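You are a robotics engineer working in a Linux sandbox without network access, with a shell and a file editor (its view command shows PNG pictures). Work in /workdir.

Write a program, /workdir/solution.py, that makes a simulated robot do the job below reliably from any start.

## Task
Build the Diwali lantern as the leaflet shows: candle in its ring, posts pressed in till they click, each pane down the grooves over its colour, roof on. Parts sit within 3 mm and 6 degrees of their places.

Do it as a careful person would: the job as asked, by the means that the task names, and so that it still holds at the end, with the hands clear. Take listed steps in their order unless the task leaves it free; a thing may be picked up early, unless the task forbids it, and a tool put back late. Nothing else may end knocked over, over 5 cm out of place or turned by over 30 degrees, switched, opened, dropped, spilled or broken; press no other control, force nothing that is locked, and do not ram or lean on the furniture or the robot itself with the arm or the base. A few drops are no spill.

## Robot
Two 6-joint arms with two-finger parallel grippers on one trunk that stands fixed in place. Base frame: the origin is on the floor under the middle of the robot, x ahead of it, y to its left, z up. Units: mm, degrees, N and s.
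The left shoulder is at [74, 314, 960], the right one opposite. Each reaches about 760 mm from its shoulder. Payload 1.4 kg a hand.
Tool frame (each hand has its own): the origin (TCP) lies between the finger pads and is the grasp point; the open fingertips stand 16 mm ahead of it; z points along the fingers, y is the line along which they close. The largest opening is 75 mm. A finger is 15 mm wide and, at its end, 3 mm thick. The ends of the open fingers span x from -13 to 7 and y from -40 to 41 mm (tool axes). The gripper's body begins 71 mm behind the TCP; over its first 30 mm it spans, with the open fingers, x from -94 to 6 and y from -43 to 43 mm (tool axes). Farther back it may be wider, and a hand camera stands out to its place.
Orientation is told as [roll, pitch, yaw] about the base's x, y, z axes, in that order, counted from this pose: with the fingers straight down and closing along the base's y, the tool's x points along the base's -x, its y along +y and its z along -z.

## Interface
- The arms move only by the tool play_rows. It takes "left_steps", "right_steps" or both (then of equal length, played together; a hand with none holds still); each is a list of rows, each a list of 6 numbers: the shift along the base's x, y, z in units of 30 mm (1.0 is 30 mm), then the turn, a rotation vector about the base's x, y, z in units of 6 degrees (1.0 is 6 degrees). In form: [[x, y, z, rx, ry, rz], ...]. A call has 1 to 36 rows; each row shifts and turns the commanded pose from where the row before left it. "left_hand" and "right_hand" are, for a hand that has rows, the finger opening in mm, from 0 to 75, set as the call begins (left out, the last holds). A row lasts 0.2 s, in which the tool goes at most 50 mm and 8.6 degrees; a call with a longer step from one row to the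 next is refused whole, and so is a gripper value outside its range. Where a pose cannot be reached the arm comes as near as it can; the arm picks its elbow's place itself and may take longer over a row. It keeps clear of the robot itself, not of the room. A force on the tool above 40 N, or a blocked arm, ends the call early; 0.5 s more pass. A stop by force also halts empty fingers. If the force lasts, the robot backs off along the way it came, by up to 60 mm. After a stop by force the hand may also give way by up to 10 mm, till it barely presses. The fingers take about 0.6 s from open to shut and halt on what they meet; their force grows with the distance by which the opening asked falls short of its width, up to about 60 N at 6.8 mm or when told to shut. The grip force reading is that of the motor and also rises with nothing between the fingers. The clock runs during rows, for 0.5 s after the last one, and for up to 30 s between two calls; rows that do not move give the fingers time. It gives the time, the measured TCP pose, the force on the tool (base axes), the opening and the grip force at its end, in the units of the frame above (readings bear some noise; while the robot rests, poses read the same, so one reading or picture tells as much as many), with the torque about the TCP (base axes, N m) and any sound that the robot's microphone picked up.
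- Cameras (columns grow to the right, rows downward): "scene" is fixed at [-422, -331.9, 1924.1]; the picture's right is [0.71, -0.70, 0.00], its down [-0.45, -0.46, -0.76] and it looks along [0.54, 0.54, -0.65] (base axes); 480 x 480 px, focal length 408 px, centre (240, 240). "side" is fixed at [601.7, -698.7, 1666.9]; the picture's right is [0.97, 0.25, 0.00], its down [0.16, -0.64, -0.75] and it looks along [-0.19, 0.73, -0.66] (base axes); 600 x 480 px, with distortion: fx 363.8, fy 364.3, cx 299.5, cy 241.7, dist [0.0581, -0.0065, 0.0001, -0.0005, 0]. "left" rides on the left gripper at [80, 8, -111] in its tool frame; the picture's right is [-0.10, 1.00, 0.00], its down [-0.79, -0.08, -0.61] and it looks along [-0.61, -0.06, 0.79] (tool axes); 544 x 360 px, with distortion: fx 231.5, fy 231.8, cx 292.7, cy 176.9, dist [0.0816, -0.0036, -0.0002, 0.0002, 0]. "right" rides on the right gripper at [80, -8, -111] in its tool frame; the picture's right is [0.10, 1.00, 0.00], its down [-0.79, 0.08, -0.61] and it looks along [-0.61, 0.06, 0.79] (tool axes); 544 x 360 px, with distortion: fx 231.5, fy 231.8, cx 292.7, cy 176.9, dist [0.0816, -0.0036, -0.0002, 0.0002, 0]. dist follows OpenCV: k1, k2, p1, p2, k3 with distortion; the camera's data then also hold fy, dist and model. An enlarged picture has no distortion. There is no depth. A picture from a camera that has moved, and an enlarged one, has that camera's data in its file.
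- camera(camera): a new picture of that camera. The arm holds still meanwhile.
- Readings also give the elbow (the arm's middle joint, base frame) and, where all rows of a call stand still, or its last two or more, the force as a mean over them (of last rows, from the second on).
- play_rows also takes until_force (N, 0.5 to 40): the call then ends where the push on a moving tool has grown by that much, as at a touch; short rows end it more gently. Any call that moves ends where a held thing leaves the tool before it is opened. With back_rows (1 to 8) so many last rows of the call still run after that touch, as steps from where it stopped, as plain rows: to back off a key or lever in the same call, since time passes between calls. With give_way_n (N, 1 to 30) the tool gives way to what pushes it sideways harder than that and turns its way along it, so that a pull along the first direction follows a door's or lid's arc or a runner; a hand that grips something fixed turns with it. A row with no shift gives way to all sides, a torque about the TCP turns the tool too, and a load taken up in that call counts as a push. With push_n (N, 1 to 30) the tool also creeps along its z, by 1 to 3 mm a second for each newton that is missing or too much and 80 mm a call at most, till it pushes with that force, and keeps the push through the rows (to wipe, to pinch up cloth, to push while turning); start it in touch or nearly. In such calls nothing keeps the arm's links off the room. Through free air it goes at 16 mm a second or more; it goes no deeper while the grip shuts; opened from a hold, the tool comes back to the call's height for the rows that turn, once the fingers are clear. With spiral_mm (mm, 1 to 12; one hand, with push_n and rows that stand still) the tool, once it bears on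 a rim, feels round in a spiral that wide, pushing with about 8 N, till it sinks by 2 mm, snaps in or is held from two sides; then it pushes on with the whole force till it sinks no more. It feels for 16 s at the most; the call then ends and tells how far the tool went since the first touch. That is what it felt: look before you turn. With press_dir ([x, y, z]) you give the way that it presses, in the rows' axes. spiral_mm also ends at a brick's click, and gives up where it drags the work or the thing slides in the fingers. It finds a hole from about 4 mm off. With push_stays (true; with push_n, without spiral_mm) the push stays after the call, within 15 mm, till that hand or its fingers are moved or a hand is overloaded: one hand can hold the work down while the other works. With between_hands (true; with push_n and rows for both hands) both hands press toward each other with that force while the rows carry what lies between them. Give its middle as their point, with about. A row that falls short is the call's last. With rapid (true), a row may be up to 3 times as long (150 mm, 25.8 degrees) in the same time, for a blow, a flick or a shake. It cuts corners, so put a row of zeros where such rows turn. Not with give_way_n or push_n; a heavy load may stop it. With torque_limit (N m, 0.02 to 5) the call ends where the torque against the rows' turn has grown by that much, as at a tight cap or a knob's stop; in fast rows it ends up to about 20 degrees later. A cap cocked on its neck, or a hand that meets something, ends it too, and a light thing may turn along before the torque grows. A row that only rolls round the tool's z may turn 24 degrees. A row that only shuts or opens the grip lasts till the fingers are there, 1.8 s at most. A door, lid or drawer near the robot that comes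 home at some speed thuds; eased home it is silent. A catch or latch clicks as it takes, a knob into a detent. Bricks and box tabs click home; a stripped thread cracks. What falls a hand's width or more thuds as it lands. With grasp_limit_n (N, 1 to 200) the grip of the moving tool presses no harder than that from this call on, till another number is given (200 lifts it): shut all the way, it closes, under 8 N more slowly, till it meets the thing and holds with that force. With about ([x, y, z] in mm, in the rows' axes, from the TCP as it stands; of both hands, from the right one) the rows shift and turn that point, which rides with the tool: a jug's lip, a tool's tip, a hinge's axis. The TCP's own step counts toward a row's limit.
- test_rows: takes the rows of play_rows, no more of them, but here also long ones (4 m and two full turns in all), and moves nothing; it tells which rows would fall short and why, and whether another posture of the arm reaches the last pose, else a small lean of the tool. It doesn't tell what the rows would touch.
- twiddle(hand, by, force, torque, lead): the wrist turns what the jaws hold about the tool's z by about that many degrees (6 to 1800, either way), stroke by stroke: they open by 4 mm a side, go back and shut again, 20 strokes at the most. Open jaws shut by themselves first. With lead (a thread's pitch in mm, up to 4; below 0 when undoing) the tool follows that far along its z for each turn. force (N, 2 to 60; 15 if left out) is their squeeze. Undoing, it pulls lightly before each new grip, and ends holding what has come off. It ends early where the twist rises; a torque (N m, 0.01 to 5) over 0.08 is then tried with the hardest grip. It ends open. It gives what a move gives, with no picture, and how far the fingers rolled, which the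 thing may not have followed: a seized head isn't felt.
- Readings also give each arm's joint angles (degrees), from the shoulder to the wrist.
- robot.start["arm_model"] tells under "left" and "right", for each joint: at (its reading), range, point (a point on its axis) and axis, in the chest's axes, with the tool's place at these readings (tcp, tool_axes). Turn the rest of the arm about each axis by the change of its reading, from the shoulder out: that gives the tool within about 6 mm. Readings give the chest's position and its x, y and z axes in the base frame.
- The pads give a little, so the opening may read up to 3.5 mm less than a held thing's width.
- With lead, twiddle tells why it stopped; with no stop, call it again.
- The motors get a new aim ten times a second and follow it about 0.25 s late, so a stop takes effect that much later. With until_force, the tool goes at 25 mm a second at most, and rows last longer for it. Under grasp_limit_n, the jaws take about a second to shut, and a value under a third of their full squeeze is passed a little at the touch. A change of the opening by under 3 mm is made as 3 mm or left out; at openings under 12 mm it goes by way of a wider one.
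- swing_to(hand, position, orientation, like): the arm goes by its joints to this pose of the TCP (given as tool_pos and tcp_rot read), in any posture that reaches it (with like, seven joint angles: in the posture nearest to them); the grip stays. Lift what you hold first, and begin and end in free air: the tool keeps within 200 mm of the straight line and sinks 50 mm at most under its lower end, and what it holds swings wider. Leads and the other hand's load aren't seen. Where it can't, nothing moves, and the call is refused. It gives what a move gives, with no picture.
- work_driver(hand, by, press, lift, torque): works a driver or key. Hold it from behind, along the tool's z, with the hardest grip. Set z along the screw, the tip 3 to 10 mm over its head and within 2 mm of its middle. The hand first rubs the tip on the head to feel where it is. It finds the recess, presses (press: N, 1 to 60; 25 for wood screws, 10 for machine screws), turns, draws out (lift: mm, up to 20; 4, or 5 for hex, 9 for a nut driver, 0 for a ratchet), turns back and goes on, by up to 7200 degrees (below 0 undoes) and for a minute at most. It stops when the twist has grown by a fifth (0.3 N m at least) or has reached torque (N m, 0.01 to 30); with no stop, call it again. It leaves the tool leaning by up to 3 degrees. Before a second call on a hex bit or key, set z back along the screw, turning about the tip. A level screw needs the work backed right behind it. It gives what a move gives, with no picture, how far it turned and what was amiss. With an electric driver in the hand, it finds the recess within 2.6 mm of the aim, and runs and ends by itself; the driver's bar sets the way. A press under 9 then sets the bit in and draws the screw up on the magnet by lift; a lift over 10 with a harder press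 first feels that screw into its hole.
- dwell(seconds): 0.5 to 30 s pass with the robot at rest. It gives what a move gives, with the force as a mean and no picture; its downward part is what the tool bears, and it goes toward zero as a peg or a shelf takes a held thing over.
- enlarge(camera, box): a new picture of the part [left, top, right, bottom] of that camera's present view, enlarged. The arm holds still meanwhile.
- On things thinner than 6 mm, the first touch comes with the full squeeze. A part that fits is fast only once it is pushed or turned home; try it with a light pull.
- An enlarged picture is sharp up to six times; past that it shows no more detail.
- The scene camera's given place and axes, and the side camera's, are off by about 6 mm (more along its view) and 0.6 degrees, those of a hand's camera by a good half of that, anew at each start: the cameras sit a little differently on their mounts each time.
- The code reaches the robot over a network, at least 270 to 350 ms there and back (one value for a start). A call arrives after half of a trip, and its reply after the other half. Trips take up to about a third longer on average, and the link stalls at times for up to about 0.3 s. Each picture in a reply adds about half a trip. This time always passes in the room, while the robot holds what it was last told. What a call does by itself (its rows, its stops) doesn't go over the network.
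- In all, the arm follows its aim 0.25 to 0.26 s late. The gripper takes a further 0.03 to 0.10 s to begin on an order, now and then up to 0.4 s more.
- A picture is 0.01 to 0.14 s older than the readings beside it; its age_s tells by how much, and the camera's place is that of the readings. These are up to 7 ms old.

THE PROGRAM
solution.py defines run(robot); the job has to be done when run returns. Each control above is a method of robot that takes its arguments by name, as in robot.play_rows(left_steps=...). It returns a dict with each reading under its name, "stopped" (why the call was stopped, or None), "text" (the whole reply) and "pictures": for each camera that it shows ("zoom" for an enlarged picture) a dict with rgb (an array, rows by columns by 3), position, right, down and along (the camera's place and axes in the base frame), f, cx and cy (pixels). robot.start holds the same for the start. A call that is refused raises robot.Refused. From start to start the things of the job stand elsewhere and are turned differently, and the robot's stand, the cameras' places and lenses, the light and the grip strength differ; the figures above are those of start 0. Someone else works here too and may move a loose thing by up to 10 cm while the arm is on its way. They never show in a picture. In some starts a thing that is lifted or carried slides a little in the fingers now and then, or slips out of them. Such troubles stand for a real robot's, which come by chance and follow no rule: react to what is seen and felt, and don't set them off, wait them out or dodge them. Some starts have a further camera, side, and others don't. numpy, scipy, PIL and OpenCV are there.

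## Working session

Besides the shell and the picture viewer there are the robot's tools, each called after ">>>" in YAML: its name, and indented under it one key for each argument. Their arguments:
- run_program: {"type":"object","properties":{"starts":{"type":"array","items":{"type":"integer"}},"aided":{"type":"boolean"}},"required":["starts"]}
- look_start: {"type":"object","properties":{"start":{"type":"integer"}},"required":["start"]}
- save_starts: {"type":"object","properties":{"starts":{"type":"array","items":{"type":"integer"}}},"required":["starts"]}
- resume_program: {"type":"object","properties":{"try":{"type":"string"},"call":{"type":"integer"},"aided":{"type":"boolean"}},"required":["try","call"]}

Start 0 reads:
time_s: 0.0
left_tool_pos: [225.8, 502.3, 972.6]
left_tcp_rot: [0.5, 0.2, 0.3]
left_ft_force: [-0.1, 0.3, -0.1]
left_moment: [-0.02, 0.01, 0.01]
left_grip_width: 75.0
left_grasp_force: 0.0
left_joint angles: [-43.7, 4.0, 0.0, 102.2, 73.5, 90.5, -43.4]
left_elbow: [88.0, 326.9, 1223.0]
right_tool_pos: [291.6, -420.5, 970.9]
right_tcp_rot: [-0.3, 0.5, -0.2]
right_ft_force: [1.0, 0.0, -0.4]
right_moment: [0.01, -0.02, 0.0]
right_grip_width: 75.0
right_grasp_force: 0.0
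right_joint angles: [-23.4, 6.6, 0.0, 99.8, 74.0, 90.5, -23.2]
right_elbow: [106.0, -320.0, 1221.9]
chest position: [0.1, 0.0, 960.0]
chest axes: [[1.0, 0.0, 0.0], [0.0, 1.0, 0.0], [0.0, 0.0, 1.0]]
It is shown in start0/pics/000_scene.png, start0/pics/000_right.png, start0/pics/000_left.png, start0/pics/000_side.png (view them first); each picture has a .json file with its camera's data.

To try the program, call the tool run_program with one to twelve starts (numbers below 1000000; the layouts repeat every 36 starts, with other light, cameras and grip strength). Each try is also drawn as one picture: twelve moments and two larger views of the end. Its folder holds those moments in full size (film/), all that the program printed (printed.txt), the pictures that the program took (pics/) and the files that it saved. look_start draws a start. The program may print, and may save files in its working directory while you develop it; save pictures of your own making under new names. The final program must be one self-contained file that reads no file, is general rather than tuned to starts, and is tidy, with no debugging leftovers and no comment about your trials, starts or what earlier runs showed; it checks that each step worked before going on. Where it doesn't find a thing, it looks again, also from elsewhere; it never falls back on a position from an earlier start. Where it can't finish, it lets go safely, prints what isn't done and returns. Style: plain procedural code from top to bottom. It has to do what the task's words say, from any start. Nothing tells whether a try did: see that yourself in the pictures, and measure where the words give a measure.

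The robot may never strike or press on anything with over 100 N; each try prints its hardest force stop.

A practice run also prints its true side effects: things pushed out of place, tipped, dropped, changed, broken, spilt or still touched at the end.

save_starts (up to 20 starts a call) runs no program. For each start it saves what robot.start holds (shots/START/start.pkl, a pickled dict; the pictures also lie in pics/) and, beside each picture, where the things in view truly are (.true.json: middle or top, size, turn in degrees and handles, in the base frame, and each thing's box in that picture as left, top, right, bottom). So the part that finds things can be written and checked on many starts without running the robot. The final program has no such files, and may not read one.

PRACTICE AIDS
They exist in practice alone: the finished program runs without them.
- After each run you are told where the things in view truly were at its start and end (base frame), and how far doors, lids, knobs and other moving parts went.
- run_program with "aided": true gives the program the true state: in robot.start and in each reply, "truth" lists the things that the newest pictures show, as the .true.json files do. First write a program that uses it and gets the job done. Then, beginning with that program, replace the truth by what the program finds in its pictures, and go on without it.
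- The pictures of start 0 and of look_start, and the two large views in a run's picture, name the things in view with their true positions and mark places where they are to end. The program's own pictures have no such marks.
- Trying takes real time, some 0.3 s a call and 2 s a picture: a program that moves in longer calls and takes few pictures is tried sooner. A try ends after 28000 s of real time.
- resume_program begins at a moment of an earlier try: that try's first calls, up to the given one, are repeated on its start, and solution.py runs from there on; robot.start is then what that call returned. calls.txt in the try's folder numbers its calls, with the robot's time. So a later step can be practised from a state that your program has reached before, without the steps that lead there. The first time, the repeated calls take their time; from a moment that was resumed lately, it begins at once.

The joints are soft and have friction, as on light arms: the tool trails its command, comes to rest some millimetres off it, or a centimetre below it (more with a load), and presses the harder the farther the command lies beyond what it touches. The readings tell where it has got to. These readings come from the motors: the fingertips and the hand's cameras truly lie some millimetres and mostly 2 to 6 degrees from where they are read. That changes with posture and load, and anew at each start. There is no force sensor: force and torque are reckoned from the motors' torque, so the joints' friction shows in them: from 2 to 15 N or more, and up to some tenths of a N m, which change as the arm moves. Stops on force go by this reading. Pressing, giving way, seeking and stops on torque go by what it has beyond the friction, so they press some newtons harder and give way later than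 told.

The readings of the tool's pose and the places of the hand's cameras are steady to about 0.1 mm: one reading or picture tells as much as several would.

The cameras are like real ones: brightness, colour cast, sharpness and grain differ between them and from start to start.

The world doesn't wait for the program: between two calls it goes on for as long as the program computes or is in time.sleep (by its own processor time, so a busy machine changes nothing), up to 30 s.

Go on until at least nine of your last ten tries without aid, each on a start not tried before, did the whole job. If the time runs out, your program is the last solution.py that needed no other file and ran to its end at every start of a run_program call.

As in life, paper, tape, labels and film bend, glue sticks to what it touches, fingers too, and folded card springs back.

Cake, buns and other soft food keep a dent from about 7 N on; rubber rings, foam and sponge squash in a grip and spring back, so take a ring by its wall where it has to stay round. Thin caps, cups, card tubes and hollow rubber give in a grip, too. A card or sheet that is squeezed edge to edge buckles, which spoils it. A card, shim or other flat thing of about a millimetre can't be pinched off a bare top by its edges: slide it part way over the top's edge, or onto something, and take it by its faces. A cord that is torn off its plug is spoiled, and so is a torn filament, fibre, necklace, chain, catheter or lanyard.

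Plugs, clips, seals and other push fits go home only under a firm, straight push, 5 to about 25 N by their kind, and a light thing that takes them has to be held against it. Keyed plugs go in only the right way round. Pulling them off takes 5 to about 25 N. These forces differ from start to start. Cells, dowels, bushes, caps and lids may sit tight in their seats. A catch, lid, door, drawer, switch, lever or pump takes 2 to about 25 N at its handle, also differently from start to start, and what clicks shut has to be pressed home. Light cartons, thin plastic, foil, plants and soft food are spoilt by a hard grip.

```bash
cd /workdir; ls -laR . | head -50; cat start0/pics/*.json; nproc; free -g; python3 -c "import cv2, scipy, numpy, PIL; print(cv2.__version__, scipy.__version__, numpy.__version__)"
```

```text
.:
total 16
drwxr-xr-x  4 agent agent 4096 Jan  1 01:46 .
drwxr-xr-x 22 root  root  4096 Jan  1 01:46 ..
drwxr-xr-x  2 agent agent 4096 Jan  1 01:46 pics
drwxr-xr-x  3 agent agent 4096 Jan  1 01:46 start0

./pics:
total 8
drwxr-xr-x 2 agent agent 4096 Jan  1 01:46 .
drwxr-xr-x 4 agent agent 4096 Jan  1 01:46 ..

./start0:
total 12
drwxr-xr-x 3 agent agent 4096 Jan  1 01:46 .
drwxr-xr-x 4 agent agent 4096 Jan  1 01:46 ..
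drwxr-xr-x 2 agent agent 4096 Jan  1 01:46 pics

./start0/pics:
total 1216
drwxr-xr-x 2 agent agent   4096 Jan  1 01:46 .
drwxr-xr-x 3 agent agent   4096 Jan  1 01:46 ..
-rw-r--r-- 1 agent agent    275 Jan  1  1970 000_left.json
-rw-r--r-- 1 agent agent 245864 Jan  1  1970 000_left.png
-rw-r--r-- 1 agent agent    276 Jan  1  1970 000_right.json
-rw-r--r-- 1 agent agent 250952 Jan  1  1970 000_right.png
-rw-r--r-- 1 agent agent    195 Jan  1  1970 000_scene.json
-rw-r--r-- 1 agent agent 317464 Jan  1  1970 000_scene.png
-rw-r--r-- 1 agent agent    275 Jan  1  1970 000_side.json
-rw-r--r-- 1 agent agent 395196 Jan  1  1970 000_side.png
{"position": [145.1, 508.7, 1083.4], "right": [0.0936, 0.9956, 0.0085], "down": [0.7902, -0.0795, 0.6078], "along": [0.6057, -0.0501, -0.7941], "f": 231.5, "cx": 292.7, "cy": 176.9, "fy": 231.8, "dist": [0.0816, -0.0036, -0.0002, 0.0002, 0], "model": "radial", "age_s": 0.05}{"position": [211.7, -427.4, 1082.4], "right": [-0.0931, 0.9957, -0.005], "down": [0.7937, 0.0773, 0.6035], "along": [0.6011, 0.0523, -0.7974], "f": 231.5, "cx": 292.7, "cy": 176.9, "fy": 231.8, "dist": [0.0816, -0.0036, -0.0002, 0.0002, 0], "model": "radial", "age_s": 0.045}{"position": [-422.0, -331.9, 1924.1], "right": [0.7113, -0.7029, 0.0], "down": [-0.454, -0.4595, -0.7634], "along": [0.5366, 0.543, -0.646], "f": 407.6, "cx": 240.0, "cy": 240.0, "age_s": 0.057}{"position": [601.7, -698.7, 1666.9], "right": [0.9682, 0.2503, 0.0], "down": [0.1644, -0.6357, -0.7543], "along": [-0.1888, 0.7302, -0.6566], "f": 363.8, "cx": 299.5, "cy": 241.7, "fy": 364.3, "dist": [0.0581, -0.0065, 0.0001, -0.0005, 0], "model": "radial", "age_s": 0.036}2
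               total        used        free      shared  buff/cache   available
Mem:               3           0           3           0           0           3
Swap:              0           0           0
4.12.0 1.16.1 2.3.5
```

View /workdir/start0/pics/000_scene.png

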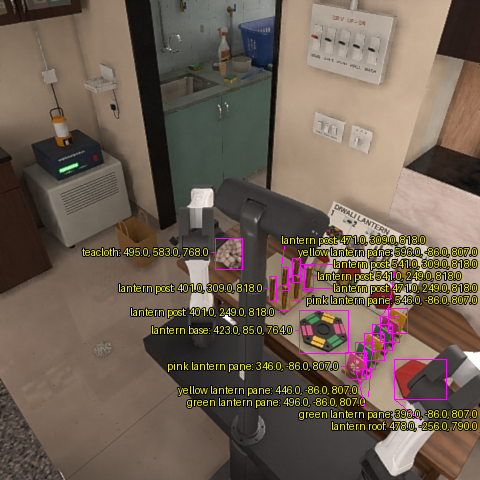

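View /workdir/start0/pics/000_right.png

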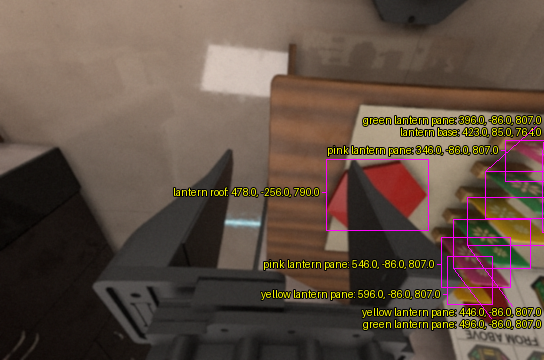

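View /workdir/start0/pics/000_left.png

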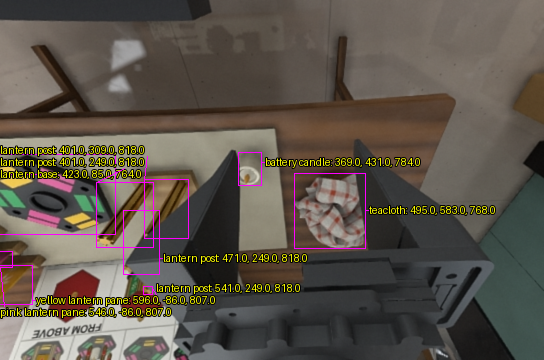

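View /workdir/start0/pics/000_side.png

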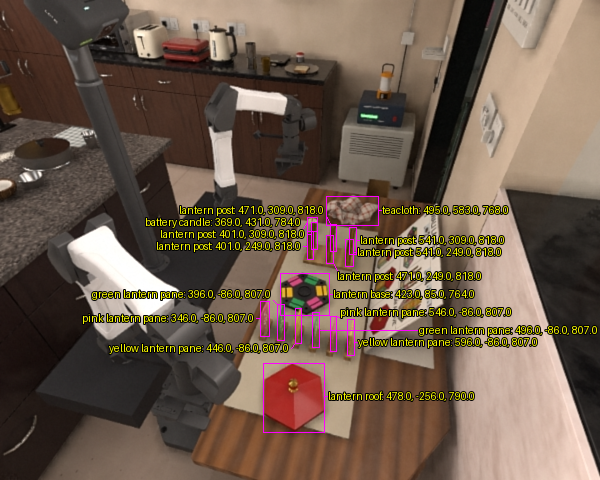

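>>> save_starts:
  starts: [0,1,2,3,4,5,6,7,8,9,10,11,12,13,14,15,16,17,18,19]

```text
shots/0: start.pkl, pics/000_scene.true.json, pics/000_right.true.json, pics/000_left.true.json, pics/000_side.true.json
shots/1: start.pkl, pics/000_scene.true.json, pics/000_right.true.json, pics/000_left.true.json, pics/000_side.true.json
shots/2: start.pkl, pics/000_scene.true.json, pics/000_right.true.json, pics/000_left.true.json, pics/000_side.true.json
shots/3: start.pkl, pics/000_scene.true.json, pics/000_right.true.json, pics/000_left.true.json, pics/000_side.true.json
shots/4: start.pkl, pics/000_scene.true.json, pics/000_right.true.json, pics/000_left.true.json, pics/000_side.true.json
shots/5: start.pkl, pics/000_scene.true.json, pics/000_right.true.json, pics/000_left.true.json, pics/000_side.true.json
shots/6: start.pkl, pics/000_scene.true.json, pics/000_right.true.json, pics/000_left.true.json, pics/000_side.true.json
shots/7: start.pkl, pics/000_scene.true.json, pics/000_right.true.json, pics/000_left.true.json, pics/000_side.true.json
shots/8: start.pkl, pics/000_scene.true.json, pics/000_right.true.json, pics/000_left.true.json, pics/000_side.true.json
shots/9: start.pkl, pics/000_scene.true.json, pics/000_right.true.json, pics/000_left.true.json, pics/000_side.true.json
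shots/10: start.pkl, pics/000_scene.true.json, pics/000_right.true.json, pics/000_left.true.json, pics/000_side.true.json
shots/11: start.pkl, pics/000_scene.true.json, pics/000_right.true.json, pics/000_left.true.json, pics/000_side.true.json
shots/12: start.pkl, pics/000_scene.true.json, pics/000_right.true.json, pics/000_left.true.json, pics/000_side.true.json
shots/13: start.pkl, pics/000_scene.true.json, pics/000_right.true.json, pics/000_left.true.json, pics/000_side.true.json
shots/14: start.pkl, pics/000_scene.true.json, pics/000_right.true.json, pics/000_left.true.json, pics/000_side.true.json
shots/15: start.pkl, pics/000_scene.true.json, pics/000_right.true.json, pics/000_left.true.json, pics/000_side.true.json
shots/16: start.pkl, pics/000_scene.true.json, pics/000_right.true.json, pics/000_left.true.json, pics/000_side.true.json
shots/17: start.pkl, pics/000_scene.true.json, pics/000_right.true.json, pics/000_left.true.json, pics/000_side.true.json
shots/18: start.pkl, pics/000_scene.true.json, pics/000_right.true.json, pics/000_left.true.json, pics/000_side.true.json
shots/19: start.pkl, pics/000_scene.true.json, pics/000_right.true.json, pics/000_left.true.json, pics/000_side.true.json
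```

>>> save_starts:
  starts: [20,21,22,23,24,25,26,27,28,29,30,31,32,33,34,35]

```text
shots/20: start.pkl, pics/000_scene.true.json, pics/000_right.true.json, pics/000_left.true.json, pics/000_side.true.json
shots/21: start.pkl, pics/000_scene.true.json, pics/000_right.true.json, pics/000_left.true.json, pics/000_side.true.json
shots/22: start.pkl, pics/000_scene.true.json, pics/000_right.true.json, pics/000_left.true.json, pics/000_side.true.json
shots/23: start.pkl, pics/000_scene.true.json, pics/000_right.true.json, pics/000_left.true.json, pics/000_side.true.json
shots/24: start.pkl, pics/000_scene.true.json, pics/000_right.true.json, pics/000_left.true.json, pics/000_side.true.json
shots/25: start.pkl, pics/000_scene.true.json, pics/000_right.true.json, pics/000_left.true.json, pics/000_side.true.json
shots/26: start.pkl, pics/000_scene.true.json, pics/000_right.true.json, pics/000_left.true.json, pics/000_side.true.json
shots/27: start.pkl, pics/000_scene.true.json, pics/000_right.true.json, pics/000_left.true.json, pics/000_side.true.json
shots/28: start.pkl, pics/000_scene.true.json, pics/000_right.true.json, pics/000_left.true.json, pics/000_side.true.json
shots/29: start.pkl, pics/000_scene.true.json, pics/000_right.true.json, pics/000_left.true.json, pics/000_side.true.json
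shots/30: start.pkl, pics/000_scene.true.json, pics/000_right.true.json, pics/000_left.true.json, pics/000_side.true.json
shots/31: start.pkl, pics/000_scene.true.json, pics/000_right.true.json, pics/000_left.true.json, pics/000_side.true.json
shots/32: start.pkl, pics/000_scene.true.json, pics/000_right.true.json, pics/000_left.true.json, pics/000_side.true.json
shots/33: start.pkl, pics/000_scene.true.json, pics/000_right.true.json, pics/000_left.true.json, pics/000_side.true.json
shots/34: start.pkl, pics/000_scene.true.json, pics/000_right.true.json, pics/000_left.true.json, pics/000_side.true.json
shots/35: start.pkl, pics/000_scene.true.json, pics/000_right.true.json, pics/000_left.true.json, pics/000_side.true.json
```

```bash
cd /workdir; ls -R shots/0; cat shots/0/pics/000_side.true.json; echo; python3 -c "
import pickle
d=pickle.load(open('shots/0/start.pkl','rb'))
for k,v in d.items():
    if k=='pictures':
        for c,p in v.items(): print(c,{a:(b if a!='rgb' else b.shape) for a,b in p.items()})
    else: print(k,repr(v))
"
```

```text
shots/0:
pics
start.pkl

shots/0/pics:
000_left.json
000_left.png
000_left.true.json
000_right.json
000_right.png
000_right.true.json
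000_scene.json
000_scene.png
000_scene.true.json
000_side.json
000_side.png
000_side.true.json
{"time_s": 0.0, "things": [{"name": "lantern base", "centre": [423.0, 85.0, 764.0], "size": [152.0, 171.0, 22.0], "yaw": -102.0, "tilt": 0, "foot_top_z": [753.0, 775.0], "box": [280, 273, 329, 315]}, {"name": "battery candle", "centre": [369.0, 431.0, 784.0], "size": [38.0, 38.0, 62.0], "yaw": 135.0, "tilt": 0, "foot_top_z": [753.0, 815.0], "box": [307, 217, 317, 231]}, {"name": "pink lantern pane", "centre": [346.0, -86.0, 807.0], "size": [57.0, 3.0, 108.0], "yaw": -90.0, "tilt": 0, "foot_top_z": [753.0, 861.0], "box": [260, 301, 269, 336]}, {"name": "yellow lantern pane", "centre": [446.0, -86.0, 807.0], "size": [57.0, 3.0, 108.0], "yaw": -90.0, "tilt": 0, "foot_top_z": [753.0, 861.0], "box": [295, 308, 301, 343]}, {"name": "green lantern pane", "centre": [496.0, -86.0, 807.0], "size": [57.0, 3.0, 108.0], "yaw": -90.0, "tilt": 0, "foot_top_z": [753.0, 861.0], "box": [312, 312, 319, 347]}, {"name": "pink lantern pane", "centre": [546.0, -86.0, 807.0], "size": [57.0, 3.0, 108.0], "yaw": -90.0, "tilt": 0, "foot_top_z": [753.0, 861.0], "box": [330, 316, 336, 351]}, {"name": "yellow lantern pane", "centre": [596.0, -86.0, 807.0], "size": [57.0, 3.0, 108.0], "yaw": -90.0, "tilt": 0, "foot_top_z": [753.0, 861.0], "box": [347, 319, 354, 355]}, {"name": "green lantern pane", "centre": [396.0, -86.0, 807.0], "size": [57.0, 3.0, 108.0], "yaw": -90.0, "tilt": 0, "foot_top_z": [753.0, 861.0], "box": [277, 304, 284, 340]}, {"name": "lantern roof", "centre": [478.0, -256.0, 790.0], "size": [150.0, 173.0, 74.0], "yaw": -103.0, "tilt": 0, "foot_top_z": [753.0, 827.0], "box": [263, 363, 324, 432]}, {"name": "lantern post", "centre": [401.0, 249.0, 818.0], "size": [21.0, 20.0, 122.0], "yaw": -90.0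, "tilt": 0, "foot_top_z": [756.0, 879.0], "box": [307, 231, 313, 259]}, {"name": "lantern post", "centre": [471.0, 249.0, 818.0], "size": [21.0, 20.0, 122.0], "yaw": -90.0, "tilt": 0, "foot_top_z": [756.0, 879.0], "box": [326, 235, 333, 263]}, {"name": "lantern post", "centre": [541.0, 249.0, 818.0], "size": [21.0, 20.0, 122.0], "yaw": -90.0, "tilt": 0, "foot_top_z": [756.0, 879.0], "box": [345, 239, 353, 266]}, {"name": "lantern post", "centre": [401.0, 309.0, 818.0], "size": [21.0, 20.0, 122.0], "yaw": -90.0, "tilt": 0, "foot_top_z": [756.0, 879.0], "box": [311, 222, 317, 249]}, {"name": "lantern post", "centre": [471.0, 309.0, 818.0], "size": [21.0, 20.0, 122.0], "yaw": -90.0, "tilt": 0, "foot_top_z": [756.0, 879.0], "box": [330, 224, 336, 251]}, {"name": "lantern post", "centre": [541.0, 309.0, 818.0], "size": [21.0, 20.0, 122.0], "yaw": -90.0, "tilt": 0, "foot_top_z": [756.0, 879.0], "box": [349, 227, 356, 254]}, {"name": "teacloth", "centre": [495.0, 583.0, 768.0], "corners": [[613.0, 652.0, 763.0], [484.0, 686.0, 756.0], [402.0, 565.0, 774.0], [531.0, 512.0, 746.0]], "top_z": 822.0, "own_corners": [[462.0, 568.0, 745.0], [531.0, 512.0, 746.0], [575.0, 652.0, 746.0], [405.0, 635.0, 746.0]], "lies_open": 0.29, "box": [326, 196, 378, 225]}]}
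stopped None
text 'time_s: 0.0\nleft_tool_pos: [225.8, 502.3, 972.6]\nleft_tcp_rot: [0.5, 0.2, 0.3]\nleft_ft_force: [-0.1, 0.3, -0.1]\nleft_moment: [-0.02, 0.01, 0.01]\nleft_grip_width: 75.0\nleft_grasp_force: 0.0\nleft_joint angles: [-43.7, 4.0, 0.0, 102.2, 73.5, 90.5, -43.4]\nleft_elbow: [88.0, 326.9, 1223.0]\nright_tool_pos: [291.6, -420.5, 970.9]\nright_tcp_rot: [-0.3, 0.5, -0.2]\nright_ft_force: [1.0, 0.0, -0.4]\nright_moment: [0.01, -0.02, 0.0]\nright_grip_width: 75.0\nright_grasp_force: 0.0\nright_joint angles: [-23.4, 6.6, 0.0, 99.8, 74.0, 90.5, -23.2]\nright_elbow: [106.0, -320.0, 1221.9]\nchest position: [0.1, 0.0, 960.0]\nchest axes: [[1.0, 0.0, 0.0], [0.0, 1.0, 0.0], [0.0, 0.0, 1.0]]'
time_s 0.0
left_tool_pos [225.8, 502.3, 972.6]
left_tcp_rot [0.5, 0.2, 0.3]
left_ft_force [-0.1, 0.3, -0.1]
left_moment [-0.02, 0.01, 0.01]
left_grip_width 75.0
left_grasp_force 0.0
left_joint angles [-43.7, 4.0, 0.0, 102.2, 73.5, 90.5, -43.4]
left_elbow [88.0, 326.9, 1223.0]
right_tool_pos [291.6, -420.5, 970.9]
right_tcp_rot [-0.3, 0.5, -0.2]
right_ft_force [1.0, 0.0, -0.4]
right_moment [0.01, -0.02, 0.0]
right_grip_width 75.0
right_grasp_force 0.0
right_joint angles [-23.4, 6.6, 0.0, 99.8, 74.0, 90.5, -23.2]
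right_elbow [106.0, -320.0, 1221.9]
chest position [0.1, 0.0, 960.0]
chest axes [[1.0, 0.0, 0.0], [0.0, 1.0, 0.0], [0.0, 0.0, 1.0]]
scene {'position': array([-422. , -331.9, 1924.1]), 'right': array([ 0.7113, -0.7029,  0.    ]), 'down': array([-0.454 , -0.4595, -0.7634]), 'along': array([ 0.5366,  0.543 , -0.646 ]), 'f': 407.6, 'cx': 240.0, 'cy': 240.0, 'age_s': 0.057, 'rgb': (480, 480, 3)}
right {'position': array([ 211.7, -427.4, 1082.4]), 'right': array([-0.0931,  0.9957, -0.005 ]), 'down': array([0.7937, 0.0773, 0.6035]), 'along': array([ 0.6011,  0.0523, -0.7974]), 'f': 231.5, 'cx': 292.7, 'cy': 176.9, 'fy': 231.8, 'dist': array([ 0.0816, -0.0036, -0.0002,  0.0002,  0.    ]), 'model': 'radial', 'age_s': 0.045, 'rgb': (360, 544, 3)}
left {'position': array([ 145.1,  508.7, 1083.4]), 'right': array([0.0936, 0.9956, 0.0085]), 'down': array([ 0.7902, -0.0795,  0.6078]), 'along': array([ 0.6057, -0.0501, -0.7941]), 'f': 231.5, 'cx': 292.7, 'cy': 176.9, 'fy': 231.8, 'dist': array([ 0.0816, -0.0036, -0.0002,  0.0002,  0.    ]), 'model': 'radial', 'age_s': 0.05, 'rgb': (360, 544, 3)}
side {'position': array([ 601.7, -698.7, 1666.9]), 'right': array([0.9682, 0.2503, 0.    ]), 'down': array([ 0.1644, -0.6357, -0.7543]), 'along': array([-0.1888,  0.7302, -0.6566]), 'f': 363.8, 'cx': 299.5, 'cy': 241.7, 'fy': 364.3, 'dist': array([ 0.0581, -0.0065,  0.0001, -0.0005,  0.    ]), 'model': 'radial', 'age_s': 0.036, 'rgb': (480, 600, 3)}
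arm_model {'left': {'at': [-43.67, 4.04, 0.0, 102.19, 73.54, 90.53, -43.39], 'range': [[-148.0, 173.0], [-88.0, 118.0], [0.0, 0.0], [2.0, 175.0], [-88.0, 88.0], [2.0, 178.0], [-118.0, 118.0]], 'point': [[60.0, 300.0, -40.9], [74.5, 313.8, 0.0], [74.5, 313.8, 0.0], [88.0, 326.6, 263.3], [270.3, 500.6, 252.4], [299.0, 528.1, 178.6], [270.3, 501.2, 143.1]], 'axis': [[0.0, 0.0, -1.0], [-0.6904, 0.7234, 0.0], [0.0, 0.0, 0.0], [-0.6904, 0.7234, 0.0], [-0.6904, 0.7234, 0.0], [0.7234, 0.6904, 0.0038], [0.0036, -0.0093, 1.0]], 'slides': [False, False, False, False, False, False, False], 'tcp': [225.8, 502.2, 12.3], 'tool_axes': [[-1.0, -0.0049, 0.0036], [-0.0048, 0.9999, 0.0093], [-0.0036, 0.0093, -1.0]]}, 'right': {'at': [-23.36, 6.58, 0.0, 99.79, 73.97, 90.49, -23.16], 'range': [[-148.0, 173.0], [-88.0, 118.0], [0.0, 0.0], [2.0, 175.0], [-88.0, 88.0], [2.0, 178.0], [-118.0, 118.0]], 'point': [[60.0, -300.0, -40.9], [78.4, -307.9, 0.0], [78.4, -307.9, 0.0], [106.1, -319.9, 262.3], [337.5, -419.8, 250.8], [373.3, -435.3, 176.5], [336.7, -419.9, 141.5]], 'axis': [[0.0, 0.0, 1.0], [0.3965, 0.918, 0.0], [0.0, 0.0, 0.0], [0.3965, 0.918, 0.0], [0.3965, 0.918, 0.0], [-0.918, 0.3965, 0.0059], [-0.0089, -0.0056, -0.9999]], 'slides': [False, False, False, False, False, False, False], 'tcp': [291.6, -420.4, 10.9], 'tool_axes': [[-1.0, 0.0034, 0.0089], [0.0034, 1.0, -0.0056], [-0.0089, -0.0056, -0.9999]]}}
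```

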